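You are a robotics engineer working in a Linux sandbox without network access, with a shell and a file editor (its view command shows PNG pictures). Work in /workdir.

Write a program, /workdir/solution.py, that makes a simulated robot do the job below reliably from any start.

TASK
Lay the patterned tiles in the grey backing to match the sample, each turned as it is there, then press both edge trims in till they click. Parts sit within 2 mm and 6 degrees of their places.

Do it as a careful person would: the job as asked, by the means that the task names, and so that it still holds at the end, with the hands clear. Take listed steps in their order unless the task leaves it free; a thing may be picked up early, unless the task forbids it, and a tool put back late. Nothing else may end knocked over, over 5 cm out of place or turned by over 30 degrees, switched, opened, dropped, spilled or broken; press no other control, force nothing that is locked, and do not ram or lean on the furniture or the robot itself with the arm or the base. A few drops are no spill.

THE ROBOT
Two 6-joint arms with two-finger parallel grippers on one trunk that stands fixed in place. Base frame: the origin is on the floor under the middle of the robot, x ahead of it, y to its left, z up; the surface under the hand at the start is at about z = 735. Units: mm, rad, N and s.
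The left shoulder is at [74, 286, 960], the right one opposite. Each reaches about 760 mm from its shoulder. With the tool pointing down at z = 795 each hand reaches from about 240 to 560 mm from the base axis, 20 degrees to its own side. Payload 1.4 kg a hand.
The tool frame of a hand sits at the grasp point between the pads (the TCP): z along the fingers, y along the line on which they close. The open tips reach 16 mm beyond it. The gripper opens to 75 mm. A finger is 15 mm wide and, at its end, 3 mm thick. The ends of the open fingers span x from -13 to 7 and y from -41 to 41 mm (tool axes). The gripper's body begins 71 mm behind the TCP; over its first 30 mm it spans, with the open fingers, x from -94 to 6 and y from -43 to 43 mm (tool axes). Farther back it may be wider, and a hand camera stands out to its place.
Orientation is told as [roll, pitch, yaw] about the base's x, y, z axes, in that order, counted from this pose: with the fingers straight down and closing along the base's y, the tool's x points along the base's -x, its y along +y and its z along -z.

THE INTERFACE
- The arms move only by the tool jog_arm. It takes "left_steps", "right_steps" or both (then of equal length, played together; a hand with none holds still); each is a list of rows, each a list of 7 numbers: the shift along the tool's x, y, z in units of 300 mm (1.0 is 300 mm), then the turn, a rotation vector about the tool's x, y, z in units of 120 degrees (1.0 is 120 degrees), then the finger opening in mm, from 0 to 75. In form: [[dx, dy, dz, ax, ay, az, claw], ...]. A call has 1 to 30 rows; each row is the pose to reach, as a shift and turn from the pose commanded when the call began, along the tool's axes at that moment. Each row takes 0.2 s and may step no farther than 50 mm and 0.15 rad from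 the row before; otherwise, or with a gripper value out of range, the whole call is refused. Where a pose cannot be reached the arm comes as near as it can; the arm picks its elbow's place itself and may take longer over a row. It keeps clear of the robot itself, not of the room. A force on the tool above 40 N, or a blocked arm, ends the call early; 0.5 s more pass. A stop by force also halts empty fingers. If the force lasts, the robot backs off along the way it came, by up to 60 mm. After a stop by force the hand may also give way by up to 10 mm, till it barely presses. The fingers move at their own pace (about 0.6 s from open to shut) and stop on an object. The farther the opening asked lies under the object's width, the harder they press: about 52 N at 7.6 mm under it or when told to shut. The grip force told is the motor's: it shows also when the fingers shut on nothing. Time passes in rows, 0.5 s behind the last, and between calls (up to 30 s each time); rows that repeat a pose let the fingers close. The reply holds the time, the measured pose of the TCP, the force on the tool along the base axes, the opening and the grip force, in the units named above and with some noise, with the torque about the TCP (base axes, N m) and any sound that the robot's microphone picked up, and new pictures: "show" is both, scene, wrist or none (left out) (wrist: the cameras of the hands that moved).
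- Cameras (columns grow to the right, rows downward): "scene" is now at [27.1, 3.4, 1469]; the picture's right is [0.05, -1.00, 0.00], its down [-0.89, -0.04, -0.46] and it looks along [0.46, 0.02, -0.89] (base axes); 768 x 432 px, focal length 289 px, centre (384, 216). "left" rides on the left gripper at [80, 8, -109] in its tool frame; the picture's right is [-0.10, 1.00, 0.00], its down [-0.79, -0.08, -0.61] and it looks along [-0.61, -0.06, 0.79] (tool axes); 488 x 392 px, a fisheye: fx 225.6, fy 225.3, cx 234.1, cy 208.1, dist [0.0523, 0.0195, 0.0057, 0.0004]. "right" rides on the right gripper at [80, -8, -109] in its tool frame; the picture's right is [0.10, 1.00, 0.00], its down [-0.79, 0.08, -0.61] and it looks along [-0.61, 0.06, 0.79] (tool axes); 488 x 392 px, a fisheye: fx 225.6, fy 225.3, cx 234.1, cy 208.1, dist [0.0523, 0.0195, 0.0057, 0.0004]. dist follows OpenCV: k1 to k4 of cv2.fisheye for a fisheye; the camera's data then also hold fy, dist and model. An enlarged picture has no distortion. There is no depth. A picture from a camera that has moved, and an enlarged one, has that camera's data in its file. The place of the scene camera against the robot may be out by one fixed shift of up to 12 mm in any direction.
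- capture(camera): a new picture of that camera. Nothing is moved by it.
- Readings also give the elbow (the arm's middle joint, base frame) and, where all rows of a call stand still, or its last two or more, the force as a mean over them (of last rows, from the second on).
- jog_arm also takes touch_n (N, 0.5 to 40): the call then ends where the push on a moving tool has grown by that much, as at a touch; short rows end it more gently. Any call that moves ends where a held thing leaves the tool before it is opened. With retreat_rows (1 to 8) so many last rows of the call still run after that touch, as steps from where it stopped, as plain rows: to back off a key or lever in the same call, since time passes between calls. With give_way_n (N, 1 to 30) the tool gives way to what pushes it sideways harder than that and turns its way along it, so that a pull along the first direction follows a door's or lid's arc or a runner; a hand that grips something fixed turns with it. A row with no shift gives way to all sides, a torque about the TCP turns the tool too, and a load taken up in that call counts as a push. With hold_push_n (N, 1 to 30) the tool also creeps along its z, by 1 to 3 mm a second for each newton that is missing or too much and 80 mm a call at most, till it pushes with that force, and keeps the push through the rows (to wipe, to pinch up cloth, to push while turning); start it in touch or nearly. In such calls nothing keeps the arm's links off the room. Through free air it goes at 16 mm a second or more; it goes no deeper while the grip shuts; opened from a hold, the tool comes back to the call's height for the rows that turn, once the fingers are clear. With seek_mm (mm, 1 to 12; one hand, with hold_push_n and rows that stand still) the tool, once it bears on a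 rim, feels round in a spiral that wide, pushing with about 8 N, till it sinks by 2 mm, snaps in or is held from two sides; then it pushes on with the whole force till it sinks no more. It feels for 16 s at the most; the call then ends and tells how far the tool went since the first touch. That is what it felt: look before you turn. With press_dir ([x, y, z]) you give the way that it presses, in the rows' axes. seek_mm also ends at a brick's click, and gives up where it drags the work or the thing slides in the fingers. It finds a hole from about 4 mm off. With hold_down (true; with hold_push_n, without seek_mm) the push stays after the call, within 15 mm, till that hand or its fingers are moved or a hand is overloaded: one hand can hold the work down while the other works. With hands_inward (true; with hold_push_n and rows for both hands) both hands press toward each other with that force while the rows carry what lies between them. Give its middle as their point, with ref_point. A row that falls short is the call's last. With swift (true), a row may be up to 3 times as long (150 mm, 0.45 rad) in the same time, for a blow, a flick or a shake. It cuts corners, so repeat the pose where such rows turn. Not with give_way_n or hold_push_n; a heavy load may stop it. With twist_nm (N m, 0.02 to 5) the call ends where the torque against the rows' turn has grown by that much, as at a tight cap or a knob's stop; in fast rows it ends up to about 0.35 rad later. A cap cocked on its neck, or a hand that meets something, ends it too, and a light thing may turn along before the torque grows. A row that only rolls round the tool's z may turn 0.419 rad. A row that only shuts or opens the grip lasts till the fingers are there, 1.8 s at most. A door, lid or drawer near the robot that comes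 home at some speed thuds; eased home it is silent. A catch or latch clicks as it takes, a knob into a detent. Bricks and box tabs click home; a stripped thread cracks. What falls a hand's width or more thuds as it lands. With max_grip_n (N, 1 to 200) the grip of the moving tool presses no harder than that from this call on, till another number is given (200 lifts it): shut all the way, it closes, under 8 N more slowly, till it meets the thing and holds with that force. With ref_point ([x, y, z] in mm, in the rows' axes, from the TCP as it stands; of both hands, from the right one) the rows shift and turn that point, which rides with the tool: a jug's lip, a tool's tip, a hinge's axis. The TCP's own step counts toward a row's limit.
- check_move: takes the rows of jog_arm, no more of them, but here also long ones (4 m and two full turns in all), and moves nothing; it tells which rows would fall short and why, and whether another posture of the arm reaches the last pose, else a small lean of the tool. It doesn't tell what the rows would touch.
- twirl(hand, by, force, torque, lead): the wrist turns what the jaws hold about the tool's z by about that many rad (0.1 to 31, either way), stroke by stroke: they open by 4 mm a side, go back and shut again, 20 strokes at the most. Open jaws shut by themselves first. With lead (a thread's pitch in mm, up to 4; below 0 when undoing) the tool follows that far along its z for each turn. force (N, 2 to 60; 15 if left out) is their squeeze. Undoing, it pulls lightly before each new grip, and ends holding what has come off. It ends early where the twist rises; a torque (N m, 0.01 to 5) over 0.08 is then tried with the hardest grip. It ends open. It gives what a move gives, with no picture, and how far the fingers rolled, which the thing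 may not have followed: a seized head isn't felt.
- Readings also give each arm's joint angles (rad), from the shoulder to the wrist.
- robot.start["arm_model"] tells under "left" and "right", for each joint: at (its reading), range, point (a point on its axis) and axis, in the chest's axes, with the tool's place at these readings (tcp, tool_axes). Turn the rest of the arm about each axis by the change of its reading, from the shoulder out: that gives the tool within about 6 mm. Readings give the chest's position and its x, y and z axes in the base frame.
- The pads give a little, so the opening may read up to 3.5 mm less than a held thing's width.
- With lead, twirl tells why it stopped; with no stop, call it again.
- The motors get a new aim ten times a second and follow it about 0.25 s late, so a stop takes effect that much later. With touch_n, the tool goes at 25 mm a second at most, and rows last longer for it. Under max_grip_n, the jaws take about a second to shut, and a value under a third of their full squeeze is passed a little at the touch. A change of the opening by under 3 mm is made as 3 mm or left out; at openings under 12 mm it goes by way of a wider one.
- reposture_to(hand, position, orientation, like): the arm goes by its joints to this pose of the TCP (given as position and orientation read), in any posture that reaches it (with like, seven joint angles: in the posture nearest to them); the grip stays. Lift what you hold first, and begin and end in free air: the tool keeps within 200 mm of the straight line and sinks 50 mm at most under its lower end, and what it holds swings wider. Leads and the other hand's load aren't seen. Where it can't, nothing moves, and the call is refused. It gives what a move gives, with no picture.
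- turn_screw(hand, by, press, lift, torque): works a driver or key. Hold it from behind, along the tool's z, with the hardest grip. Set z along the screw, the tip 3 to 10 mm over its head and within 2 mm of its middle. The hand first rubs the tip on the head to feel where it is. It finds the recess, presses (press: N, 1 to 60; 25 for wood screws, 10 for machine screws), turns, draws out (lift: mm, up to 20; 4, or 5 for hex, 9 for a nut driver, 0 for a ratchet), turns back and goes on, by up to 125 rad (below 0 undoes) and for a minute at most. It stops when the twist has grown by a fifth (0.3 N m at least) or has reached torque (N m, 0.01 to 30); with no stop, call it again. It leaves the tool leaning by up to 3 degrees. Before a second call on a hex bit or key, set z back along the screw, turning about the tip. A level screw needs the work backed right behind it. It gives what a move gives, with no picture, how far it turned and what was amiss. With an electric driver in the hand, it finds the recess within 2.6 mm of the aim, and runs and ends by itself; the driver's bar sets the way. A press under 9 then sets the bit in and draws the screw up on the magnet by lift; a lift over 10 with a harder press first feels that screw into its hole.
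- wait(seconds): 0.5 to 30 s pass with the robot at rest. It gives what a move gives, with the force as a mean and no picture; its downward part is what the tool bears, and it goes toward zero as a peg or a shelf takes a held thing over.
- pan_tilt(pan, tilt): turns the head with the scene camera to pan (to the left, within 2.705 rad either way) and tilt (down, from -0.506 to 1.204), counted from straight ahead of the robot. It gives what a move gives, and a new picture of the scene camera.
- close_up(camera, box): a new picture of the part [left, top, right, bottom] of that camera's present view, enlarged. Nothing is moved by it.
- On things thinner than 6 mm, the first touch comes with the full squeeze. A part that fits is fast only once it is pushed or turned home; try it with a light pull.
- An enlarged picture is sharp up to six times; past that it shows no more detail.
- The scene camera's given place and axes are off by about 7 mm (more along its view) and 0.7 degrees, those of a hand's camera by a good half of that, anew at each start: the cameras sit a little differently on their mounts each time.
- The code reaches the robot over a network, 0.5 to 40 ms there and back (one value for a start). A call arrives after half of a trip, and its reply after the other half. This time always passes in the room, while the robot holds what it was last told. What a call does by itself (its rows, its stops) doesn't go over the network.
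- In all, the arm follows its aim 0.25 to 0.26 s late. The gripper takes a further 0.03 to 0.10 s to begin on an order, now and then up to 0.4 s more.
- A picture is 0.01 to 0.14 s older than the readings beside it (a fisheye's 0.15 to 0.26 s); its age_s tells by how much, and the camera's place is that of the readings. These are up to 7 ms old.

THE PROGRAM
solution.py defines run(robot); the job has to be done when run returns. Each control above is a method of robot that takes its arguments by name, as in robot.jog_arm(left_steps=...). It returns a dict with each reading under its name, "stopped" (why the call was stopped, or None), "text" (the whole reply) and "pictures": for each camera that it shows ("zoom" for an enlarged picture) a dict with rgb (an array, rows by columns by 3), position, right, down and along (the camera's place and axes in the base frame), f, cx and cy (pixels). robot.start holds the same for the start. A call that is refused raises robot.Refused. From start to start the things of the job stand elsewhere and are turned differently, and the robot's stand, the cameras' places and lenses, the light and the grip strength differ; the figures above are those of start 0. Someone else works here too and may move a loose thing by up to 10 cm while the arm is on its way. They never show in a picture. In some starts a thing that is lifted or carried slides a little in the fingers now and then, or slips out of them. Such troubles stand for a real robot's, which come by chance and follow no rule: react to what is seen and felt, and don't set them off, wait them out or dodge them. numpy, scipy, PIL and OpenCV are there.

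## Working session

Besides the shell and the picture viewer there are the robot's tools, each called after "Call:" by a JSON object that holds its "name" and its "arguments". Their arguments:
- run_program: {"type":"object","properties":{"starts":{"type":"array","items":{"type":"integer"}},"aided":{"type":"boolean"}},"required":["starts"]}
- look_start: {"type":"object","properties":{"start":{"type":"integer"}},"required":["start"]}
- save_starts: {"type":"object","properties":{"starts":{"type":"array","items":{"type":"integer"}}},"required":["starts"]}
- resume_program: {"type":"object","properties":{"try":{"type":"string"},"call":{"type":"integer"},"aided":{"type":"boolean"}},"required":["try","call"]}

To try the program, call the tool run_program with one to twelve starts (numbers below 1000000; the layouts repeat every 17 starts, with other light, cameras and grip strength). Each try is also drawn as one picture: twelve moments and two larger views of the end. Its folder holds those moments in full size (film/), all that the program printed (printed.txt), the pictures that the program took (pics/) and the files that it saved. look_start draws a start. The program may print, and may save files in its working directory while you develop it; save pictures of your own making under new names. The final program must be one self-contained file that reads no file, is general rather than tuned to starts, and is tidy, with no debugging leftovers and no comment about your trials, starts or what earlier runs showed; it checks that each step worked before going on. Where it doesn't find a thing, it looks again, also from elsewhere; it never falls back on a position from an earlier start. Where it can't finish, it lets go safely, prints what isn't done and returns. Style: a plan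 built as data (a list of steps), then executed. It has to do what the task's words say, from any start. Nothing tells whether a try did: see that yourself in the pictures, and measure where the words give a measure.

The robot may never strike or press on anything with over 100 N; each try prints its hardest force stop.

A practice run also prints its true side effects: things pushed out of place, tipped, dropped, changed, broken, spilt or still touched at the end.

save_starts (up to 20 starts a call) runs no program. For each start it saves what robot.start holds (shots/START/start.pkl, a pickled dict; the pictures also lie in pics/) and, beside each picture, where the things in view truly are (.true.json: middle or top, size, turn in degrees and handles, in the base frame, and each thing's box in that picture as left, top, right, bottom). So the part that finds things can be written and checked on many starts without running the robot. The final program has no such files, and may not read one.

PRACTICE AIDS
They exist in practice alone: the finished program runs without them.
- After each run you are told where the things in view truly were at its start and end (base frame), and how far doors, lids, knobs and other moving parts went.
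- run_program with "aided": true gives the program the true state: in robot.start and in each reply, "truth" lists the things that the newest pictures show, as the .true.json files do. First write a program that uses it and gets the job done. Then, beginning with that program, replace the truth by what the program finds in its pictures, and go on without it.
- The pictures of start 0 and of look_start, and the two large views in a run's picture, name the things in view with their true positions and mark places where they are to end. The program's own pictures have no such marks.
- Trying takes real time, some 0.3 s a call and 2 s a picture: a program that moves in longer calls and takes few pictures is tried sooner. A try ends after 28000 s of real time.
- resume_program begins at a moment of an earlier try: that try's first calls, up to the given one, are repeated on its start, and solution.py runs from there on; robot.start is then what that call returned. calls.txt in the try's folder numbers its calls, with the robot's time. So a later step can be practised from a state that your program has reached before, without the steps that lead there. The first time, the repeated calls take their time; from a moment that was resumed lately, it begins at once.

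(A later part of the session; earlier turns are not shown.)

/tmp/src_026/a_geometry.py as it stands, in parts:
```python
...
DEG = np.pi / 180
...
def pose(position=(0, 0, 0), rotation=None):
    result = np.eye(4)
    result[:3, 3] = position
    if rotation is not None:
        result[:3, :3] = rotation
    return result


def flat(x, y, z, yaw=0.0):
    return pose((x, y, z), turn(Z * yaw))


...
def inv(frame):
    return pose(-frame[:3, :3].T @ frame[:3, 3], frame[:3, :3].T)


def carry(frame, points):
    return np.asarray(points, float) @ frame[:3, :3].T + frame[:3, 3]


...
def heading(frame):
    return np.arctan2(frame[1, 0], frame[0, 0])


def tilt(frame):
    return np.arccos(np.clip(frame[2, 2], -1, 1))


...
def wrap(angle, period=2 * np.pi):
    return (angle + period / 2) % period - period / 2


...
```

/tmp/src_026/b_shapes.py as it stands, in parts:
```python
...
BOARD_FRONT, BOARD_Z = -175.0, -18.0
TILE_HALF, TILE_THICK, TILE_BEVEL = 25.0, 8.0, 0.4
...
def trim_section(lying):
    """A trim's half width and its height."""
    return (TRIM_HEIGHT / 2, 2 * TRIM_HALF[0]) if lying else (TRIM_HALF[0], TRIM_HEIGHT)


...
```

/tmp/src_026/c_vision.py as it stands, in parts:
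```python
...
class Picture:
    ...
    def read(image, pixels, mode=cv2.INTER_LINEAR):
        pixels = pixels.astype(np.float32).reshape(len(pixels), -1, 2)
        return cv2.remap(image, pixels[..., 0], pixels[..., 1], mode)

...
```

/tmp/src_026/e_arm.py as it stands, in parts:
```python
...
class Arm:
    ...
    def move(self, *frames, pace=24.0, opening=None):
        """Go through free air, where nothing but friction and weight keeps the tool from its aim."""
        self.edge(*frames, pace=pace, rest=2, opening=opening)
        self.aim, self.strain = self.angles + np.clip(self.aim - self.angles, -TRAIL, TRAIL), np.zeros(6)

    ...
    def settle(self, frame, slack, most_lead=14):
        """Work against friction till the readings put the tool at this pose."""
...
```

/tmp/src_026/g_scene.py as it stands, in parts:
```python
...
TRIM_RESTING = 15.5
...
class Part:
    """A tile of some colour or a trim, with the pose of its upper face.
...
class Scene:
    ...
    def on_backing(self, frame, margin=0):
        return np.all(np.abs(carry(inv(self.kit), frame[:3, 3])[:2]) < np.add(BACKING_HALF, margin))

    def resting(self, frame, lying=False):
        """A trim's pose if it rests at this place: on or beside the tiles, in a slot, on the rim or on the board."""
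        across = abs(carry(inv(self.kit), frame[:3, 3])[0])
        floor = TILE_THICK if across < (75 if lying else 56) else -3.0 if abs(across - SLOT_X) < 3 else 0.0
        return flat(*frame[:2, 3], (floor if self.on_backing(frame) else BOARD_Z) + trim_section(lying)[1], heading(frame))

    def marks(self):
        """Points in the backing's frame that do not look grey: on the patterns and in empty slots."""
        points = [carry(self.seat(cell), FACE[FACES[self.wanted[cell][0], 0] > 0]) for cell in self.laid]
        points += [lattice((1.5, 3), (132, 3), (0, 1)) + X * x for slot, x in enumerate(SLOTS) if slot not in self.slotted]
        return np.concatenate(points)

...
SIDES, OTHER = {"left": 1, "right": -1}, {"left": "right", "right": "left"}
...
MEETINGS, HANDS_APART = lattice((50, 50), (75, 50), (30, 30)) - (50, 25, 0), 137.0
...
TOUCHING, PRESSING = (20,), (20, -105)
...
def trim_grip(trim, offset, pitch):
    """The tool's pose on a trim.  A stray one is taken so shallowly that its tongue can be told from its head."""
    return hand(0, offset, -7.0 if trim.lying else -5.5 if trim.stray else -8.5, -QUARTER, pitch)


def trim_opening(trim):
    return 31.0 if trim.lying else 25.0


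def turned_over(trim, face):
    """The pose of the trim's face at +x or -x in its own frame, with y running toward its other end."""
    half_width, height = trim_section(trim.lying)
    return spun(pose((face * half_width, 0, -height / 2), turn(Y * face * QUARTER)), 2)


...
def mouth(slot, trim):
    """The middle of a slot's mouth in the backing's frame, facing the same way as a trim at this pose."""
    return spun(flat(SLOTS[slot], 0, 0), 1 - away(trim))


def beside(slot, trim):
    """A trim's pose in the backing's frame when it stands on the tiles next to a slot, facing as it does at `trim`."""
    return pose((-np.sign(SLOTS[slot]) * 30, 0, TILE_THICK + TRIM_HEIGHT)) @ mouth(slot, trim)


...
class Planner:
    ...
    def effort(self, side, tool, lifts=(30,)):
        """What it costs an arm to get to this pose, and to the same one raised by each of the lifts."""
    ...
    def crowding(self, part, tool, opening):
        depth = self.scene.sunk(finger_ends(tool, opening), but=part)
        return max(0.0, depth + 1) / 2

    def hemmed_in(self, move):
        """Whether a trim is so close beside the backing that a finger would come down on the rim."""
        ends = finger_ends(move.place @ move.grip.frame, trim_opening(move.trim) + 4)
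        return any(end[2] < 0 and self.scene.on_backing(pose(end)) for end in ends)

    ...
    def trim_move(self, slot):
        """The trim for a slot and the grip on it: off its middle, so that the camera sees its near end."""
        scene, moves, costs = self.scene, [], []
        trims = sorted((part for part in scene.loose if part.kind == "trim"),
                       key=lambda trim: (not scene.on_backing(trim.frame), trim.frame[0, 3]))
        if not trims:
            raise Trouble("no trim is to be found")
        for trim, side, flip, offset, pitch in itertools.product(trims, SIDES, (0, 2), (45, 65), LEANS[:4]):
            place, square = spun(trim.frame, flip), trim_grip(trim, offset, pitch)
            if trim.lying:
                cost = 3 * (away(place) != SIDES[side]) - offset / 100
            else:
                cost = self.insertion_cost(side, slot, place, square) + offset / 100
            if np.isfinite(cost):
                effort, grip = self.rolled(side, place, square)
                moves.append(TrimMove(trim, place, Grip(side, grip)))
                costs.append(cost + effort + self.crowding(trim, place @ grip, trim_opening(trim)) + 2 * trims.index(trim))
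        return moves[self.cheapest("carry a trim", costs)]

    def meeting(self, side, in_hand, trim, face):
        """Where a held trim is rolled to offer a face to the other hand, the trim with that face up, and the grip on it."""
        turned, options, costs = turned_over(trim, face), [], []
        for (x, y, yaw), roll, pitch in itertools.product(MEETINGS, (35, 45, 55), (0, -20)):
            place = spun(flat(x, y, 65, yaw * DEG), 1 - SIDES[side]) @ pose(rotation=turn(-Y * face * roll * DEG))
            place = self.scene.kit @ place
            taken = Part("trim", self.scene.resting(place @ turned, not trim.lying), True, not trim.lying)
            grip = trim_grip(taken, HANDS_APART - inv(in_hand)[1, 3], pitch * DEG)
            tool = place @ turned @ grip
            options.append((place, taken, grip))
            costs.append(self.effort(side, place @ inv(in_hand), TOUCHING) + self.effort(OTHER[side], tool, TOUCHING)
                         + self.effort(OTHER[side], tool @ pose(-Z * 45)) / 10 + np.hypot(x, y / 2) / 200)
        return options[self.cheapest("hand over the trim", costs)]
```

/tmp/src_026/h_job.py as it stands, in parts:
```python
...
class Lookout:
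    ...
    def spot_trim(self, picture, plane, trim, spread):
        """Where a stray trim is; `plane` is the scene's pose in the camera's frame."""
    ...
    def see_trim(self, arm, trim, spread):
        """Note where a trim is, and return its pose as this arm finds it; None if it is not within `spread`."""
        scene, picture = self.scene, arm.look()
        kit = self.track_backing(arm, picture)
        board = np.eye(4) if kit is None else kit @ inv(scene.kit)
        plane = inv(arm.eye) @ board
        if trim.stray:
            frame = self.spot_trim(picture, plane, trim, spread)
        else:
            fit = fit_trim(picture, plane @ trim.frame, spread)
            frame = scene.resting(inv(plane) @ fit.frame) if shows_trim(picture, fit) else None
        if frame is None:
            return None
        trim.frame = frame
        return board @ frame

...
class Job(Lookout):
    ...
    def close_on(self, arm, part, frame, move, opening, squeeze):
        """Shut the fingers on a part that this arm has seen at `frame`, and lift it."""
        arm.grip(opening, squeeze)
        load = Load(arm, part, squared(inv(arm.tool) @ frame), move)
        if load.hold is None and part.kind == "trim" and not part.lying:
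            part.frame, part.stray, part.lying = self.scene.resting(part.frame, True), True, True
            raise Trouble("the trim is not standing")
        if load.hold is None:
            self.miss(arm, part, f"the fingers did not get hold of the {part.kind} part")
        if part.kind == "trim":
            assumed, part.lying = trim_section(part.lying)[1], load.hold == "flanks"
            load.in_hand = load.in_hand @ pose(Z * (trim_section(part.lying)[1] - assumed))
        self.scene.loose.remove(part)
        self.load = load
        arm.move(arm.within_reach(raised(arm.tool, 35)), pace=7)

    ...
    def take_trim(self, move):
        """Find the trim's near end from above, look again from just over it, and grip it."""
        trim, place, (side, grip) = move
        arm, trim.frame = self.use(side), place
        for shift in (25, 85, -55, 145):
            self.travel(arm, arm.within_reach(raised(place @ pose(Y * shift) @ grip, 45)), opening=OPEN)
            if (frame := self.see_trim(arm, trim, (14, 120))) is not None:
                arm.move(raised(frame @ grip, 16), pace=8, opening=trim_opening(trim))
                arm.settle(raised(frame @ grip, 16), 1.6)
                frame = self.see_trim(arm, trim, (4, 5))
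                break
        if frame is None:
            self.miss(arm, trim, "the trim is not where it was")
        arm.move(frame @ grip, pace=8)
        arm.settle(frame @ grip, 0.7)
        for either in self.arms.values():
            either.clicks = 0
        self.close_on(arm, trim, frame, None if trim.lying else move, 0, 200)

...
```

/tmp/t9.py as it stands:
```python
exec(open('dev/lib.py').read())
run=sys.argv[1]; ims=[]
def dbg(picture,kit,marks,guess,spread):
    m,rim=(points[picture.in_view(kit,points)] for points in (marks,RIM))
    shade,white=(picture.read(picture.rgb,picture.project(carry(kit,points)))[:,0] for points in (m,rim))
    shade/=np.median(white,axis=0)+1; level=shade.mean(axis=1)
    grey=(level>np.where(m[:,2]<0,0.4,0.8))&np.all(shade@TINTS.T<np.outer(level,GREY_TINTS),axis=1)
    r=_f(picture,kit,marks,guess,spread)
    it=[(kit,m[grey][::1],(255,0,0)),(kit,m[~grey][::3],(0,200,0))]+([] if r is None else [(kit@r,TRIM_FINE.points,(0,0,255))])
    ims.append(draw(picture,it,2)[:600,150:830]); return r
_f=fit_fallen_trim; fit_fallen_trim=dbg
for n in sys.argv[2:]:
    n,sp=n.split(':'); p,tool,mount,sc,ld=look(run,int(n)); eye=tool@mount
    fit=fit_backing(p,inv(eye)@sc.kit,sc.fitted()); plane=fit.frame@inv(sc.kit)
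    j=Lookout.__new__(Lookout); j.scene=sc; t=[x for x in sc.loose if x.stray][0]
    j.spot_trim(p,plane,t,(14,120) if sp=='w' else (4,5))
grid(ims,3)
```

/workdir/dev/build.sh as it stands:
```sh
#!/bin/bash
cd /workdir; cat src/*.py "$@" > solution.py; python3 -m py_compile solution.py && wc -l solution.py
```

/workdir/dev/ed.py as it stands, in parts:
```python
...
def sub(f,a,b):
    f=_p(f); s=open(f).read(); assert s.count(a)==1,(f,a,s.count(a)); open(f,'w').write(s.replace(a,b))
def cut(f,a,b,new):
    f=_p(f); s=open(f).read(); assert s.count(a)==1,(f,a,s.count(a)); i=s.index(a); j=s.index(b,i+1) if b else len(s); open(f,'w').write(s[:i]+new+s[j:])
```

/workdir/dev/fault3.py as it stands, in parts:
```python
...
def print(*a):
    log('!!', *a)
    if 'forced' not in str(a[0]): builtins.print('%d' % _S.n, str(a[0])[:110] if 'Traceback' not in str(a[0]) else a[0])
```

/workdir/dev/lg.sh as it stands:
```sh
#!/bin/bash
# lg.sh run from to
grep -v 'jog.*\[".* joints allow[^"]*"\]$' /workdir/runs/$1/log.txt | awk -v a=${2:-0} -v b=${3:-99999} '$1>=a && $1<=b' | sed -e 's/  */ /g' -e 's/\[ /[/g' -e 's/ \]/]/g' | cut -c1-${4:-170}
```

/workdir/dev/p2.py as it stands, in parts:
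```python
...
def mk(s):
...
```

```bash
cd /workdir; dev/lg.sh 025_start88 550 700 130 | grep -v -e "kit [01]" -e "trim 1.00" -e "trim 0\." -e recover| sed -n '/FAULT/,$p' | head -70
```

```text
 557 691 FAULT trim [178.1 -22.5 44.7 1.1 -32.7 0.9]
 558 692 TRUTH aluminium edge trim [647. 105. 758.] -95.0 79
 559 694 !! press the far trim into its slot: forced drop
 565 701 spot [181.6 -21.8 51.1 1.2] [176.7 -19.9 3. -4.9]
 565 701 scan left [39. 24. 142.] missing {} loose 1
 565 701 take trim stray [177. -20. 3.] left head -5 lean [-16.5 11.4] off 58
 567 704 spot [176.7 -19.9 3. -4.9] [179.4 -17.7 3. -4.4]
 569 706 spot [179.4 -17.7 3. -4.4] [179.9 -17.7 3. -4.9]
 572 710 close
 573 711 TRUTH aluminium edge trim [651. 104. 756.] -98.0 81
 573 711 !! press the far trim into its slot: the trim is not standing
 576 716 take trim stray lying [180. -18. -7.] left head -5 lean [-14.9 21.] off 59
 578 718 spot [179.9 -17.7 -7. -4.9] [184.6 -20.6 -7. -7.4]
 580 720 spot [184.6 -20.6 -7. -7.4] [184.1 -20.5 -7. -7.4]
 583 724 jog left F [-7.7 1.5 0.8] gap 31.3 []
 584 725 !! press the far trim into its slot: something holds the left hand back
 587 730 take trim stray lying [184. -21. -7.] left head -7 lean [-21.3 2.8] off 64
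 589 732 spot [184.1 -20.5 -7. -7.4] [185.1 -20.7 -7. -7.4]
 591 735 spot [185.1 -20.7 -7. -7.4] [184.6 -20.6 -7. -7.4]
 598 742 !! press the far trim into its slot: something holds the left hand back
 601 748 take trim stray lying [185. -21. -7.] left head -7 lean [-15.7 21.8] off 39
 603 750 spot [184.6 -20.6 -7. -7.4] [184.7 -19.6 -7. -7.4]
 605 752 spot [184.7 -19.6 -7. -7.4] [184. -21. -7. -7.4]
 610 757 !! press the far trim into its slot: something holds the left hand back
 613 762 take trim stray lying [184. -21. -7.] left head -7 lean [-13.1 30.6] off 59
 615 764 spot [184. -21. -7. -7.4] [183. -21.4 -7. -7.4]
 617 768 jog left F [-8.4 0.8 0.6] gap 30.8 []
 620 769 spot [183. -21.4 -7. -7.4] [183. -21.4 -7. -7.4]
 627 776 !! press the far trim into its slot: something holds the left hand back
 630 782 take trim stray lying [183. -21. -7.] left head -7 lean [-13.1 30.6] off 39
 632 783 spot [183. -21.4 -7. -7.4] [184.4 -21.6 -7. -7.4]
 637 788 spot [184.4 -21.6 -7. -7.4] [182.8 -22.4 -7. -7.4]
 640 792 jog left F [-7.3 1.1 1.8] gap 31.3 []
 644 796 close
 645 797 TRUTH aluminium edge trim [654. 104. 758.] -99.0 64
 646 799 held gap 16.2 F [-0.3 -0.8 -1.5]
 646 799 hand over 1 flanks
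 646 799 meeting [-50. 0. 65. -14.4 -53.7 -27.6] [0. 84. -3.1 -20. 0.]
 660 827 grip right 0 0.0 F [-0.8 -0.5 0.1]
 661 829 grip right 45 45.2 F [-1.1 -0.2 0.]
 663 838 handed left flanks 16.2
 663 838 hand over -1 flanks
 663 838 meeting [0. 0. 65. -11.8 43.9 28.4] [0. 89. -5.5 0. 0.]
 676 863 grip right 0 12.8 F [-0.1 -0.4 -0.8]
 677 865 grip left 45 44.9 F [0.3 0.3 0.7]
 679 872 handed right head 12.8
 679 872 !! press the far trim into its slot: the right arm does not reach that far
 681 874 !! press the far trim into its slot: the right arm does not reach that far
 683 876 !! press the far trim into its slot: the right arm does not reach that far
 685 878 !! press the far trim into its slot: the right arm does not reach that far
 687 880 !! press the far trim into its slot: the right arm does not reach that far
 689 882 !! press the far trim into its slot: the right arm does not reach that far
 689 882 STEP get clear
 691 884 STEP put back what is held
 691 884 !! put back what is held: the right arm does not reach that far
 693 886 !! put back what is held: the right arm does not reach that far
 695 888 !! put back what is held: the right arm does not reach that far
 695 888 STEP take the hands away
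 696 890 TRUTH aluminium edge trim [498. 128. 783.] -58.0 180
 696 890 let go
 698 897 !! Not done: press the far trim into its slot; make the far trim click; check the finished panel
```

```bash
cd /workdir; python3 /tmp/t9.py 025_start94 547:w 549:n 570:w 572:n 606:n 618:n 2>&1 | tail -3; python3 -c "
import cv2; im=cv2.imread('/tmp/m.png'); cv2.imwrite('/tmp/m.png', cv2.resize(im,None,fx=.7,fy=.7,interpolation=cv2.INTER_AREA))"
```

```text
(no output)
```

View /tmp/m.png

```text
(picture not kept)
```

```bash
cd /workdir; cat src/b_shapes.py; sed -n 1,170p src/c_vision.py
```

```text
# ---------------------------------------------------------------- shapes

PITCH, RIB_HALF, RIB_WALL, RIB_TOP = 54.0, 1.5, 2.2, 4.2
BACKING_HALF = (81.8, 155.0)
SLOT_X, SLOT_HALF = 64.05, (3.6, 135.6)
BOARD_FRONT, BOARD_Z = -175.0, -18.0
TILE_HALF, TILE_THICK, TILE_BEVEL = 25.0, 8.0, 0.4
TRIM_HALF, TRIM_HEIGHT, TONGUE_HALF = (5.5, 135.0), 21.0, 3.2
CELLS = [((row - 0.5) * PITCH, (column - 2) * PITCH) for row in range(2) for column in range(5)]

# Colour mixes, each of which is higher inside its thing than around it.
MIXES = {"pale": (0.0, 0.3, 0.7), "blue": (-0.7, 0.0, 0.7),
         "green": (-0.9, 1.0, -0.1), "yellow": (0.45, 0.45, -0.9), "dark": (-0.3, -0.4, -0.3),
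         "ochre": (0.3, 0.7, -0.45), "bright": (0.3, 0.4, 0.3), "metal": (-0.5, 0.2, 0.7)}
MIX_NAMES = list(MIXES)
MIX_WEIGHTS = np.array(list(MIXES.values()), np.float32)
ANY_MIX = -1
KINDS = ("blue", "green", "yellow")

# Points on an outline, the way into the thing there, the way along it, and the mix.
Edges = namedtuple("Edges", "points inward along mix")


def joined(parts):
    return Edges(*(np.concatenate(field) for field in zip(*parts)))


def chosen(edges, keep):
    return Edges(*(field[keep] for field in edges))


def placed(frame, edges):
    rotation = frame[:3, :3].T
    return Edges(carry(frame, edges.points), edges.inward @ rotation, edges.along @ rotation, edges.mix)


def stroke(a, b, mix, spacing, z=0.0):
    """The level edge from a to b that has the thing on its left."""
    a, b = np.r_[a, z], np.r_[b, z]
    count = max(1, round(norm(b - a) / spacing))
    along = np.tile((b - a) / norm(b - a), (count, 1))
    points = a + np.outer((np.arange(count) + 0.5) / count, b - a)
    return Edges(points, np.cross(Z, along), along, np.full(count, MIX_NAMES.index(mix)))


def outline(corners, mix, spacing, z=0.0):
    """The edges of a polygon: anticlockwise for a thing, clockwise for a hole."""
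    ends = zip(corners, np.roll(corners, -1, axis=0))
    return joined([stroke(a, b, mix, spacing, z) for a, b in ends])


def rectangle(half_x, half_y, x=0.0):
    return np.array([(x - half_x, -half_y), (x + half_x, -half_y), (x + half_x, half_y), (x - half_x, half_y)])


def pattern(kind):
    """The coloured polygon on a tile's top."""
    h = TILE_HALF
    if kind == "yellow":
        return np.array([(-h, -h), (h, -h), (-h, h)])
    if kind == "green":
        return np.array([(-h, -h), (h, -h), (0, 20.0)])
    angles = np.linspace(0, QUARTER, 25)
    ring = np.c_[np.cos(angles), np.sin(angles)]
    return np.r_[44.0 * ring, 19.0 * ring[::-2]] - h


def tile_edges(kind, spacing):
    """A tile's top, whose middle is the origin of the tile's frame."""
    patch = pattern(kind)
    rim = outline(rectangle(TILE_HALF, TILE_HALF), "pale", spacing)
    inside = (rim.points + 0.3 * rim.inward)[:, :2]
    depth = np.array([cv2.pointPolygonTest(patch.astype(np.float32), tuple(p), True) for p in inside])
    colour = outline(patch, kind, spacing)
    thinning = max(1, round(spacing / 2.9)) if kind == "blue" else 1
    on_rim = np.abs(colour.points).max(axis=1) > TILE_HALF - 0.01
    if kind == "yellow":
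        colour.mix[on_rim] = MIX_NAMES.index("ochre")
    colour = chosen(colour, on_rim | (np.arange(len(on_rim)) % thinning == 0))
    edges = joined([chosen(rim, depth < -1.5), colour])
    edges.points[np.abs(edges.points).max(axis=1) > TILE_HALF - 0.01, 2] = -TILE_BEVEL
    return edges


def upright_edges(across, eye):
    """The two upright edges of that side of a tile which faces the point `eye` and runs along `across`."""
    facing = np.cross(across, Z)
    middle = facing * np.sign(facing @ eye) * (TILE_HALF - TILE_BEVEL)
    sides, heights = np.repeat([-1, 1], 6), np.tile(np.linspace(-6.5, -1.5, 6), 2)
    points = middle + np.outer(sides * TILE_HALF, across) + np.outer(heights, Z)
    return Edges(points, np.outer(-sides, across), np.tile(Z, (len(sides), 1)), np.full(len(sides), ANY_MIX))


def trim_edges(spacing):
    """A trim's top, whose middle is the origin of the trim's frame; y runs along it."""
    half_x, half_y = TRIM_HALF[0] - 0.5, TRIM_HALF[1] - 0.5
    side = stroke((half_x, -half_y), (half_x, half_y), "metal", spacing, -0.5)
    end = stroke((3.5, half_y), (-3.5, half_y), "metal", spacing / 5, -0.5)
    half = joined([side, end])
    return joined([half, placed(flat(0, 0, 0, np.pi), half)])


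def sample_edges(spacing):
    """The tops of the sample's ten tiles, set off by the dark joints."""
    rim = outline(rectangle(TILE_HALF, TILE_HALF), "bright", spacing)
    return joined([placed(flat(x, y, 0), rim) for x, y in CELLS])


def backing_edges(eye, spacing):
    """The backing's rim, slots and ribs, as they are outlined from the point `eye`."""
    parts = [outline(rectangle(*BACKING_HALF), "pale", spacing)]
    parts += [outline(rectangle(*SLOT_HALF, x)[::-1], "pale", spacing) for x in (-SLOT_X, SLOT_X)]
    section = np.array([(-RIB_HALF, 0), (-RIB_HALF, RIB_WALL), (0, RIB_TOP), (RIB_HALF, RIB_WALL), (RIB_HALF, 0)])
    for axis, across, lengthwise in ((0, 2, 5), (1, 5, 2)):
        normal, along = np.eye(3)[axis], np.eye(3)[1 - axis]
        offsets = np.linspace(-21, 21, round(42 / spacing) + 1)
        stations = np.add.outer((np.arange(lengthwise) - (lengthwise - 1) / 2) * PITCH, offsets).ravel()
        ones = np.ones((len(stations), 1))
        for place in (np.arange(across + 1) - across / 2) * PITCH:
            slope = (place + section[:, 0] - eye[axis]) / (eye[2] - section[:, 1])
            for (offset, z), side in ((section[slope.argmin()], -1), (section[slope.argmax()], 1)):
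                points = np.outer(stations, along) + normal * (place + offset) + Z * z
                parts.append(Edges(points, ones * normal * side, ones * along, np.zeros(len(stations), int)))
    return joined(parts)


def rough_backing_edges():
    """A few edges of the backing that are enough to search for it."""
    spans = [((x + 2.5, 135), (x + 2.5, -135)) for x in (-PITCH, 0, PITCH)]
    spans += [((-PITCH, y + 2.5), (PITCH, y + 2.5)) for y in (np.arange(6) - 2.5) * PITCH]
    half = joined([stroke(a, b, "pale", 18) for a, b in spans])
    return joined([half, placed(flat(0, 0, 0, np.pi), half), outline(rectangle(*BACKING_HALF), "pale", 12)])


# Straight pieces of one finger's outline, from its pad's plane: ends, the way in, and points on it.
FINGER_OUTLINE = [((7.1, 3.08, 14), (7.05, 6.76, -6), -Y, 10), ((7.4, 8.45, -14), (7.4, 12.7, -24), -Y, 5),
                  ((5, 0.05, 15.77), (-1.5, 0.05, 15.71), Y, 6), ((-5, 0.04, 14.48), (-15, 0.04, 3.27), Y, 6),
                  ((7, 1.7, 16), (7, 2.1, 16), -Z, 3)]
FINGER_HULLS = [[(7, 0, 16), (7, 2.7, 16), (-4, 0, 16), (-4, 2.7, 16), (7, 0, -11), (7, 7.7, -11), (-28, 0, -11)],
                [(7, 0, -11), (7, 7.7, -11), (-28, 0, -11), (7, 0, -66), (7, 30, -52), (7, 30, -66), (-76, 0, -66)]]
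PALM = box((-94, 10), (-50, 50), (-170, -64))
TIP = 16.0


def finger_edges(gap):
    """The outline of both fingers in the tool's frame, as the hand's camera sees it."""
    parts = []
    for (a, b, inward, count), side in itertools.product(FINGER_OUTLINE, ((1, 1, 1), (1, -1, 1))):
        points = (np.linspace(a, b, count) + Y * gap / 2) * side
        along = (points[-1] - points[0]) / norm(points[-1] - points[0])
        parts.append(Edges(points, np.tile(inward * side, (count, 1)), np.tile(along, (count, 1)),
                           np.full(count, MIX_NAMES.index("dark"))))
    return joined(parts)


def hand_bodies(gap):
    return [PALM] + [(np.array(hull) + Y * gap / 2) * (1, side, 1) for hull in FINGER_HULLS for side in (1, -1)]


TILE_BODY = box((-TILE_HALF, TILE_HALF), (-TILE_HALF, TILE_HALF), (-TILE_THICK, 0))


def trim_section(lying):
    """A trim's half width and its height."""
    return (TRIM_HEIGHT / 2, 2 * TRIM_HALF[0]) if lying else (TRIM_HALF[0], TRIM_HEIGHT)


def trim_pieces(half_width, height):
    return [box((-half_width, half_width), (y, y + 45), (-height, 0)) for y in range(-135, 135, 45)]

# ---------------------------------------------------------------- pictures

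# A fitted pose, the share of its edges in view that were found, their number, and
# the information matrix of the pose in the thing's own axes.
Fit = namedtuple("Fit", "frame support count information")


def belief(shift, spin):
    """The information matrix of a pose that is known to within so many mm and rad."""
    return np.diag(np.r_[np.broadcast_to(shift, 3), np.broadcast_to(spin, 3)] ** -2.0)


class Picture:
    """One picture with its lens, its gradients and a mask of what is not hidden."""

    def __init__(self, data):
        self.rgb = np.asarray(data["rgb"], np.float32)
        self.focal = np.array([data["f"], data.get("fy", data["f"])], float)
        self.centre = np.array([data["cx"], data["cy"]], float)
        self.bend = data["dist"] if data.get("model") == "fisheye" else None
        axes = Rotation.from_matrix(np.array([data["right"], data["down"], data["along"]]).T)
        self.told = pose(data["position"], axes.as_matrix())
        smooth = cv2.GaussianBlur(self.rgb, (0, 0), 0.7)
        self.slopes = [cv2.Sobel(smooth, cv2.CV_32F, dx, 1 - dx) / 8 for dx in (1, 0)]
        rows, columns = np.indices(self.rgb.shape[:2])
        self.free = np.zeros(self.rgb.shape[:2], np.uint8)
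        self.free[3:-3, 3:-3] = 1
        if self.bend is not None:
            self.free[np.hypot(columns - self.centre[0], rows - self.centre[1]) > 1.19 * self.focal[0]] = 0

    @cached_property
    def soft_slopes(self):
        return [cv2.GaussianBlur(image, (0, 0), 1.5) for image in self.slopes]

    def project(self, points):
        """Pixels of points that are given in the camera's frame."""
        across = points[..., :2]
        if self.bend is None:
            return np.clip(across / np.maximum(points[..., 2:], 1e-3), -9, 9) * self.focal + self.centre
        radius = norm(across) + 1e-9
        angle = np.minimum(np.arctan2(radius, points[..., 2]), 1.7)
        spread = angle * (1 + np.polyval(np.r_[self.bend[::-1], 0], angle ** 2))
        return across * (spread / radius)[..., None] * self.focal + self.centre

    @staticmethod
    def read(image, pixels, mode=cv2.INTER_LINEAR):
        pixels = pixels.astype(np.float32).reshape(len(pixels), -1, 2)
        return cv2.remap(image, pixels[..., 0], pixels[..., 1], mode)

    def masked(self, frame, bodies, margin=3, free=None):
        """The mask without the convex bodies that stand at this pose."""
        free = (self.free if free is None else free).copy()
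        for body in bodies:
            hull = cv2.convexHull(np.round(self.project(carry(frame, body))).astype(np.int32))
            cv2.fillConvexPoly(free, hull, 0)
            cv2.polylines(free, [hull], True, 0, 2 * margin + 1)
        return free

    def in_view(self, frame, points, free=None):
        pixels = self.project(carry(frame, points))
        return self.read(self.free if free is None else free, pixels, cv2.INTER_NEAREST)[:, 0] > 0

    def normals(self, frame, edges):
        """Each model point's pixel, the ways along and into the outline there, and pixels per mm."""
        pixels = self.project(carry(frame, edges.points))
        along = self.project(carry(frame, edges.points + 0.1 * edges.along)) - pixels
        along /= norm(along)[:, None] + 1e-9
        normal = along[:, ::-1] * (-1, 1)
        scale = 10 * np.sum((self.project(carry(frame, edges.points + 0.1 * edges.inward)) - pixels) * normal, 1)
        return pixels, along, normal * np.sign(scale)[:, None], np.abs(scale)

    def best_shift(self, frame, edges, shifts, free=None):
        """The pose, among those shifted along its own axes, at which the outline agrees best."""
        normal = self.normals(frame, edges)[2]
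        pixels = self.project(carry(frame, edges.points + shifts[:, None]))
        slope = [np.einsum("snc,nc->sn", self.read(image, pixels), MIX_WEIGHTS[edges.mix]) for image in self.soft_slopes]
        seen = self.read(self.free if free is None else free, pixels, cv2.INTER_NEAREST)
        agreement = seen * (slope[0] * normal[:, 0] + slope[1] * normal[:, 1]) / np.sqrt(slope[0] ** 2 + slope[1] ** 2 + 4)
        return frame @ pose(shifts[agreement.sum(axis=1).argmax()])

    def find_edges(self, frame, edges, reach):
        """The edge next to each model point: its pixel, its normal, and whether there is one."""
        pixels, along, normal, scale = self.normals(frame, edges)
        span = np.clip(reach * scale, 2.0, 30.0)
        steps = np.linspace(-1, 1, 41 if span.max() > 10 else 21)
        track = pixels[:, None] + (span[:, None] * steps)[..., None] * normal[:, None]
        slope = sum(self.read(self.slopes[k], track + side * along[:, None], cv2.INTER_CUBIC) * normal[:, None, k:k + 1]
                    for k in (0, 1) for side in (-0.8, 0.8)) / 2
        rise = np.einsum("nsc,nc->ns", slope, MIX_WEIGHTS[edges.mix])
        rise = np.where(edges.mix[:, None] == ANY_MIX, 0.6 * norm(slope), rise)
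        peaks = (rise[:, 1:-1] >= rise[:, :-2]) & (rise[:, 1:-1] > rise[:, 2:]) & (rise[:, 1:-1] > 1.5)
        best = 1 + np.argmax(peaks * np.sqrt(np.abs(rise[:, 1:-1])) * np.exp(-steps[1:-1] ** 2), axis=1)
        before, top, after = (rise[np.arange(len(best)), best + k] for k in (-1, 0, 1))
        shift = np.clip((before - after) / (2 * (before - 2 * top + after) - 1e-6), -1, 1)
        offset = span * (steps[best] + shift * (steps[1] - steps[0]))
        return pixels + offset[:, None] * normal, normal, peaks.any(axis=1), span

    def fit(self, frame, edges, reaches, prior, free=None, start=None):
        """Refine a thing's pose in the camera's frame; `prior` is the information on that guess."""
        guess, frame = frame, frame if start is None else start
        support, count, information = 0.0, 0, np.zeros((6, 6))
        for reach in reaches:
            seen = chosen(edges, self.in_view(frame, edges.points, free))
            if len(seen.mix) < 8:
                return Fit(guess, 0.0, 0, np.zeros((6, 6)))
            target, normal, found, span = self.find_edges(frame, seen, reach)
            pixels = self.project(carry(frame, seen.points))
            push = np.stack([np.sum((self.project(carry(frame, seen.points + 0.01 * axis)) - pixels) * normal, 1)
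                             for axis in (X, Y, Z)], 1) * 100
            jacobian = np.c_[push, np.cross(seen.points, push)]
            miss, step, away = np.sum((target - pixels) * normal, 1), np.zeros(6), untwist(inv(guess) @ frame)
            for share in (0.6, 0.4, 0.25, 0.2, 0.2):
                width = share * span
                weight = found / (1 + ((miss - jacobian @ step) / width) ** 2) ** 2 / (2 * width) ** 2
                information = jacobian.T @ (jacobian * weight[:, None])
                step = np.linalg.solve(information + prior, jacobian.T @ (weight * miss) - prior @ away)
            frame = frame @ twist(step)
            good = found & (np.abs(miss - jacobian @ step) < np.maximum(0.9, 0.35 * span))
            support, count = good.mean(), int(good.sum())
        return Fit(frame, support, count, information)


class TopView:
    """A picture laid flat on the xy plane of a frame, for finding outlines anywhere in it."""

    def __init__(self, picture, frame, x_range, y_range, grain, free=None):
        self.grain, self.corner = grain, np.array([x_range[0], y_range[0]], float)
        xs, ys = np.meshgrid(np.arange(*x_range, grain), np.arange(*y_range, grain), indexing="ij")
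        pixels = picture.project(carry(frame, np.stack([xs, ys, 0 * xs], -1)))
        self.free = picture.read(picture.free if free is None else free, pixels, cv2.INTER_NEAREST).astype(np.float32)
        self.rgb = picture.read(cv2.GaussianBlur(picture.rgb, (0, 0), 0.6), pixels)
        self.fields = {}

    def field(self, mix):
        """The direction of the mix's slope, of length near one on any clear edge."""
        if mix not in self.fields:
            level = cv2.GaussianBlur(self.rgb @ MIX_WEIGHTS[mix], (0, 0), 0.7)
            slope = np.stack([cv2.Sobel(level, cv2.CV_32F, 1 - k, k) / 8 for k in (1, 0)])
            self.fields[mix] = slope * self.free / np.sqrt(np.sum(slope ** 2, 0) + 4.0 ** 2)
        return self.fields[mix]

    def score(self, edges, least_seen):
        """For each place, how well the outline agrees with the picture if it stands there."""
        total, seen = np.zeros_like(self.free), np.zeros_like(self.free)
        rows, columns = total.shape
        cells = np.round(edges.points[:, :2] / self.grain).astype(int).tolist()
        for (i, j), (nx, ny, _), mix in zip(cells, edges.inward.tolist(), edges.mix.tolist()):
            if abs(i) < rows and abs(j) < columns:
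                here = np.s_[max(0, -i):rows - max(0, i), max(0, -j):columns - max(0, j)]
                there = np.s_[max(0, i):rows - max(0, -i), max(0, j):columns - max(0, -j)]
                slope_x, slope_y = self.field(mix)
                total[here] += nx * slope_x[there] + ny * slope_y[there]
                seen[here] += self.free[there]
        return total / np.maximum(seen, least_seen * len(cells))

    def search(self, edges, yaws, threshold, spacing, least_seen=0.7, most=12):
        """The best places of an outline, as (score, pose in this view's frame)."""
        best, best_yaw = np.full_like(self.free, -1), np.zeros_like(self.free)
        for yaw in yaws:
            score = self.score(placed(flat(0, 0, 0, yaw), edges), least_seen)
            best_yaw[score > best] = yaw
            best = np.maximum(best, score)
        found = []
        while len(found) < most and best.max() > threshold:
            i, j = np.unravel_index(best.argmax(), best.shape)
            found.append((float(best[i, j]), flat(*(self.corner + self.grain * np.array([i, j])), 0, best_yaw[i, j])))
            cv2.circle(best, (int(j), int(i)), round(spacing / self.grain), -1, -1)
        return found
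```

```bash
cd /workdir; cat > /tmp/e13.py <<'E'
exec(open('dev/ed.py').read())
cut('g_scene.py', '    def resting(self, frame, lying=False):', '    def marks(self):', '''    def along_slot(self, frame):
        """The empty slot along which a trim at this pose lies, if any; grey on grey, it shows only roughly there."""
        x = carry(inv(self.kit), frame[:3, 3])[0]
        slot = int(x > 0)
        return slot if self.on_backing(frame) and abs(x) > 53 and slot not in self.slotted else None

    def resting(self, frame, lying=False):
        """A trim's pose if it rests at this place: along a slot, on the tiles or on the board."""
        if (slot := self.along_slot(frame)) is not None:
            y = carry(inv(self.kit), frame[:3, 3])[1]
            return self.kit @ pose((0, y, TRIM_RESTING)) @ mouth(slot, frame)
        floor = TILE_THICK if self.on_backing(frame) else BOARD_Z
        return flat(*frame[:2, 3], floor + trim_section(lying)[1], heading(frame))

    def opening_for(self, trim):
        return 44.0 if self.along_slot(trim.frame) is not None else 31.0 if trim.lying else 25.0

''')
cut('g_scene.py', 'def trim_opening(trim):', 'def turned_over(', '')
sub('g_scene.py', 'trim_opening(move.trim) + 4', 'self.scene.opening_for(move.trim) + 4')
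sub('g_scene.py', '''                costs.append(cost + effort + self.crowding(trim, place @ grip, trim_opening(trim)) + 2 * trims.index(trim))''',
 '''                crowding = self.crowding(trim, place @ grip, scene.opening_for(trim))
                costs.append(cost + effort + crowding + 2 * trims.index(trim))''')
sub('g_scene.py', 'itertools.product(MEETINGS, (35, 45, 55), (0, -20))', 'itertools.product(MEETINGS, (35, 45, 55), (0, -20, -35))')
sub('g_scene.py', '''            tool = place @ turned @ grip
            options.append((place, taken, grip))
            costs.append(self.effort(side, place @ inv(in_hand), TOUCHING) + self.effort(OTHER[side], tool, TOUCHING)
                         + self.effort(OTHER[side], tool @ pose(-Z * 45)) / 10 + np.hypot(x, y / 2) / 200)''',
'''            tool, levelling = place @ turned @ grip, self.scene.kit @ beside(0, taken.frame) @ grip
            options.append((place, taken, grip))
            costs.append(self.effort(side, place @ inv(in_hand), TOUCHING) + self.effort(OTHER[side], tool, TOUCHING)
                         + sum(self.effort(OTHER[side], frame) for frame in (tool @ pose(-Z * 45), levelling)) / 10
                         + np.hypot(x, y / 2) / 200)''')
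sub('h_job.py', '''        if trim.stray:
            frame = self.spot_trim(picture, plane, trim, spread)''', '''        if scene.along_slot(trim.frame) is not None:
            frame = trim.frame
        elif trim.stray:
            frame = self.spot_trim(picture, plane, trim, spread)''')
sub('h_job.py', 'opening=trim_opening(trim))', 'opening=self.scene.opening_for(trim))')
sub('h_job.py', '''        arm.settle(frame @ grip, 0.7)
        for either''', '''        arm.settle(frame @ grip, 2.2 if trim.lying else 0.7)
        for either''')
sub('h_job.py', "pose(Z * (trim_section(part.lying)[1] - assumed))", "pose(Z * max(0.0, trim_section(part.lying)[1] - assumed))")
E
python3 /tmp/e13.py; grep -n "resting(" src/*.py | cut -c1-170; cat dev/p2.py | head -40
```

```text
src/g_scene.py:72:    def resting(self, frame, lying=False):
src/g_scene.py:345:            taken = Part("trim", self.scene.resting(place @ turned, not trim.lying), True, not trim.lying)
src/h_job.py:164:        guess = inv(scene.kit) @ scene.resting(trim.frame, trim.lying)
src/h_job.py:171:        return None if frame is None else scene.resting(scene.kit @ frame, trim.lying)
src/h_job.py:211:            frame = scene.resting(inv(plane) @ fit.frame) if shows_trim(picture, fit) else None
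src/h_job.py:295:            part.frame, part.stray, part.lying = self.scene.resting(part.frame, True), True, True
src/h_job.py:545:                self.scene.loose.append(Part("trim", self.scene.resting(load.frame), stray=True))
src/h_job.py:640:            scene.loose.append(Part("trim", scene.resting(scene.kit @ pose(X * SLOTS[slot])), stray=True))
exec(open('/workdir/dev/lib.py').read())
W=[('blue',3),('yellow',1),('green',1),('yellow',2),('blue',2),('yellow',3),('blue',1),('green',3),('blue',0),('yellow',0)]
class R: pass
def mk(s):
    r=R(); r.start=pickle.load(open(f'shots/{s}/start.pkl','rb')); j=Job(r)
    TT=truth(s); b=np.array([t for t in TT if 'backing' in t['name']][0]['centre'])*[1,1,0]+[0,0,765]
    for a in j.arms.values(): a.base=pose(-b)
    T0=truth(11); sc=j.scene; sc.wanted=W; sc.sample=EASEL
    sc.loose=[Part(t['name'].split()[0],flat(*(np.array(t['centre'])-[365,25,761]),(t['yaw']+90*('blue' in t['name']))*DEG)) for t in T0 if 'patterned' in t['name']]
    tr=[Part('trim',flat(*(np.array(t['centre'])-b)[:2],3,wrap((t['yaw']+90)*DEG,np.pi))) for t in TT if 'trim' in t['name']]
    if len(tr)<2: tr=[Part('trim',flat(x,0,3)) for x in(130,175)]
    sc.loose+=tr
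    return j,b
def ang(g): 
    return '%s%d'%(g.side[0],round((np.pi-tilt(g.frame))/DEG))
if __name__=='__main__':
  for s in(0,1,2,3,4,5,6,7,8,9,10):
    j,b=mk(s); sc=j.scene; o=[]; t0=time.time()
    for cell in(0,5,1,6,2,7,3,8,4,9):
        j.planner.tried.clear()
        while cell not in sc.laid:
            m=j.planner.tile_move(cell); sc.loose.remove(m.tile)
            if m.spot is None: sc.laid.add(m.cell)
            else: sc.loose.append(Part(m.tile.kind,m.spot))
            o.append('%d:%s%s'%(m.cell,ang(m.grip),'' if m.spot is None else '>%s'%m.spot[:2,3]))
    t1=time.time()
    for slot in(0,1):
        j.planner.tried.clear()
        m=j.planner.trim_move(slot); sc.loose.remove(m.trim); sc.slotted.add(slot)
        g=j.planner.touch('p',flat(SLOTS[slot],0,15.5),TOUCH_GRIPS,PRESSING,m.grip.side)
        o.append('| %s'%np.round(j.planner.entry_costs(m.grip.side,mouth(slot,m.place),hand(0,45,-8.5,-QUARTER,-10*DEG)),2)+' x%.0f %s h%.0f lean%s off%.0f press %s'%(m.trim.frame[0,3],m.grip.side[0],heading(m.place)/DEG,((m.place@m.grip.frame)[:2,2]/-DEG).round(),carry(m.grip.frame,(0,0,16))[1],ang(g)))
    o.append('push:'+' '.join(''.join(ang(j.planner.touch(str((c,q)),spun(flat(*CELLS[c],9),q)@pose(-X*30),PUSH_GRIPS,TOUCHING,'left')) for q in range(4)) for c in (0,4,5,9)))
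    if 0: pass
    print(s,b[:2],'%.1f %.1f'%(t1-t0,time.time()-t1),' '.join(o))
    o=[]
    for name,L,base in(('F',FIRST_VIEWS,1),('Sa',SAMPLE_VIEWS,0),('Su',SURVEY_VIEWS,0),('Se',SEARCH_VIEWS,0),('C',CHECK_VIEWS,0)):
      for side in SIDES:
        a=j.arms[side]; q=[]
        for v in L:
            T=view(side,*v); T=a.base@T if base else T; T2=a.within_reach(T)
```

```bash
cd /workdir; cat > /tmp/e14.py <<'E'
exec(open('dev/ed.py').read())
sub('g_scene.py', '''        x = carry(inv(self.kit), frame[:3, 3])[0]
        slot = int(x > 0)
        return slot if self.on_backing(frame) and abs(x) > 53 and slot not in self.slotted else None''',
'''        local = inv(self.kit) @ frame
        slot, parallel = int(local[0, 3] > 0), abs(wrap(heading(local), np.pi)) < 10 * DEG
        return slot if self.on_backing(frame) and abs(local[0, 3]) > 53 and parallel and slot not in self.slotted else None''')
E
python3 /tmp/e14.py; dev/build.sh; cat dev/lib.py | head -12; cat > /tmp/t10.py <<'E'
exec(open('/workdir/dev/p2.py').read().split("if __name__")[0])
for s in (0,1,2,3,5,7,8,9,10):
    j,b=mk(s); o=[]
    for side in SIDES:
        for lying in (True,False):
            t=Part('trim',flat(0,0,0),True,lying)
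            for face in (1,-1):
                j.planner.tried.clear()
                try:
                    t0=time.time(); place,taken,grip=j.planner.meeting(side,inv(trim_grip(t,65,-10*DEG)),t,face)
                    o.append('%s%d%+d:x%.0f,p%.0f'%(side[0],lying,face,place[0,3],(np.pi-tilt(grip))/DEG))
                except Trouble: o.append('%s%d%+d:NONE'%(side[0],lying,face))
    print(s,b[:2],' '.join(o),'%.1f'%(time.time()-t0))
E
python3 /tmp/t10.py
```

```text
2030 solution.py
import glob as _g, pickle, json, time, sys
from PIL import Image
for _f in sorted(_g.glob('/workdir/src/*.py')): exec(compile(open(_f).read(),_f,'exec'))
np.set_printoptions(precision=2,suppress=True,linewidth=200)
def load(path):
    d=json.load(open(path+'.json')); d['rgb']=np.array(Image.open(path+'.png').convert('RGB')); return d
def truth(s):
    T={}
    for c in ['scene','left','right']:
        for t in json.load(open(f'/workdir/shots/{s}/pics/000_{c}.true.json'))['things']: T[(t['name'],tuple(t['centre']))]=t
    return list(T.values())
def draw(pic,items,scale=2,mask=None):
0 [415.  25.] l1+1:x0,p20 l1-1:x0,p0 l0+1:x0,p20 l0-1:x0,p0 r1+1:x0,p0 r1-1:x0,p20 r0+1:x0,p0 r0-1:x0,p20 0.7
1 [365.  75.] l1+1:x0,p20 l1-1:x0,p0 l0+1:x0,p20 l0-1:x0,p0 r1+1:x0,p0 r1-1:x0,p20 r0+1:x0,p0 r0-1:x0,p20 0.7
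2 [415. 125.] l1+1:x0,p20 l1-1:x0,p20 l0+1:x0,p20 l0-1:x0,p20 r1+1:x-50,p0 r1-1:x0,p20 r0+1:x-50,p0 r0-1:x0,p20 0.6
3 [465. 125.] l1+1:x0,p35 l1-1:x-50,p20 l0+1:x0,p35 l0-1:x-50,p20 r1+1:x-100,p0 r1-1:x-50,p20 r0+1:x-100,p0 r0-1:x-50,p20 0.6
5 [465.  25.] l1+1:x-50,p20 l1-1:x-50,p0 l0+1:x-50,p20 l0-1:x-50,p0 r1+1:x-50,p0 r1-1:x-50,p20 r0+1:x-50,p0 r0-1:x-50,p20 0.7
7 [415. -25.] l1+1:x0,p20 l1-1:x0,p0 l0+1:x0,p20 l0-1:x0,p0 r1+1:x0,p0 r1-1:x0,p20 r0+1:x0,p0 r0-1:x0,p20 0.7
8 [365.  25.] l1+1:x0,p20 l1-1:x0,p0 l0+1:x0,p20 l0-1:x0,p0 r1+1:x0,p0 r1-1:x0,p20 r0+1:x0,p0 r0-1:x0,p20 0.8
9 [365. 125.] l1+1:x0,p20 l1-1:x0,p0 l0+1:x0,p20 l0-1:x0,p0 r1+1:x0,p0 r1-1:x0,p20 r0+1:x0,p0 r0-1:x0,p20 0.8
10 [315. 125.] l1+1:x0,p20 l1-1:x0,p0 l0+1:x0,p20 l0-1:x0,p0 r1+1:x0,p0 r1-1:x0,p20 r0+1:x0,p0 r0-1:x0,p20 0.8
```

```bash
cd /workdir; dev/build.sh dev/trace.py
```

```text
2141 solution.py
```

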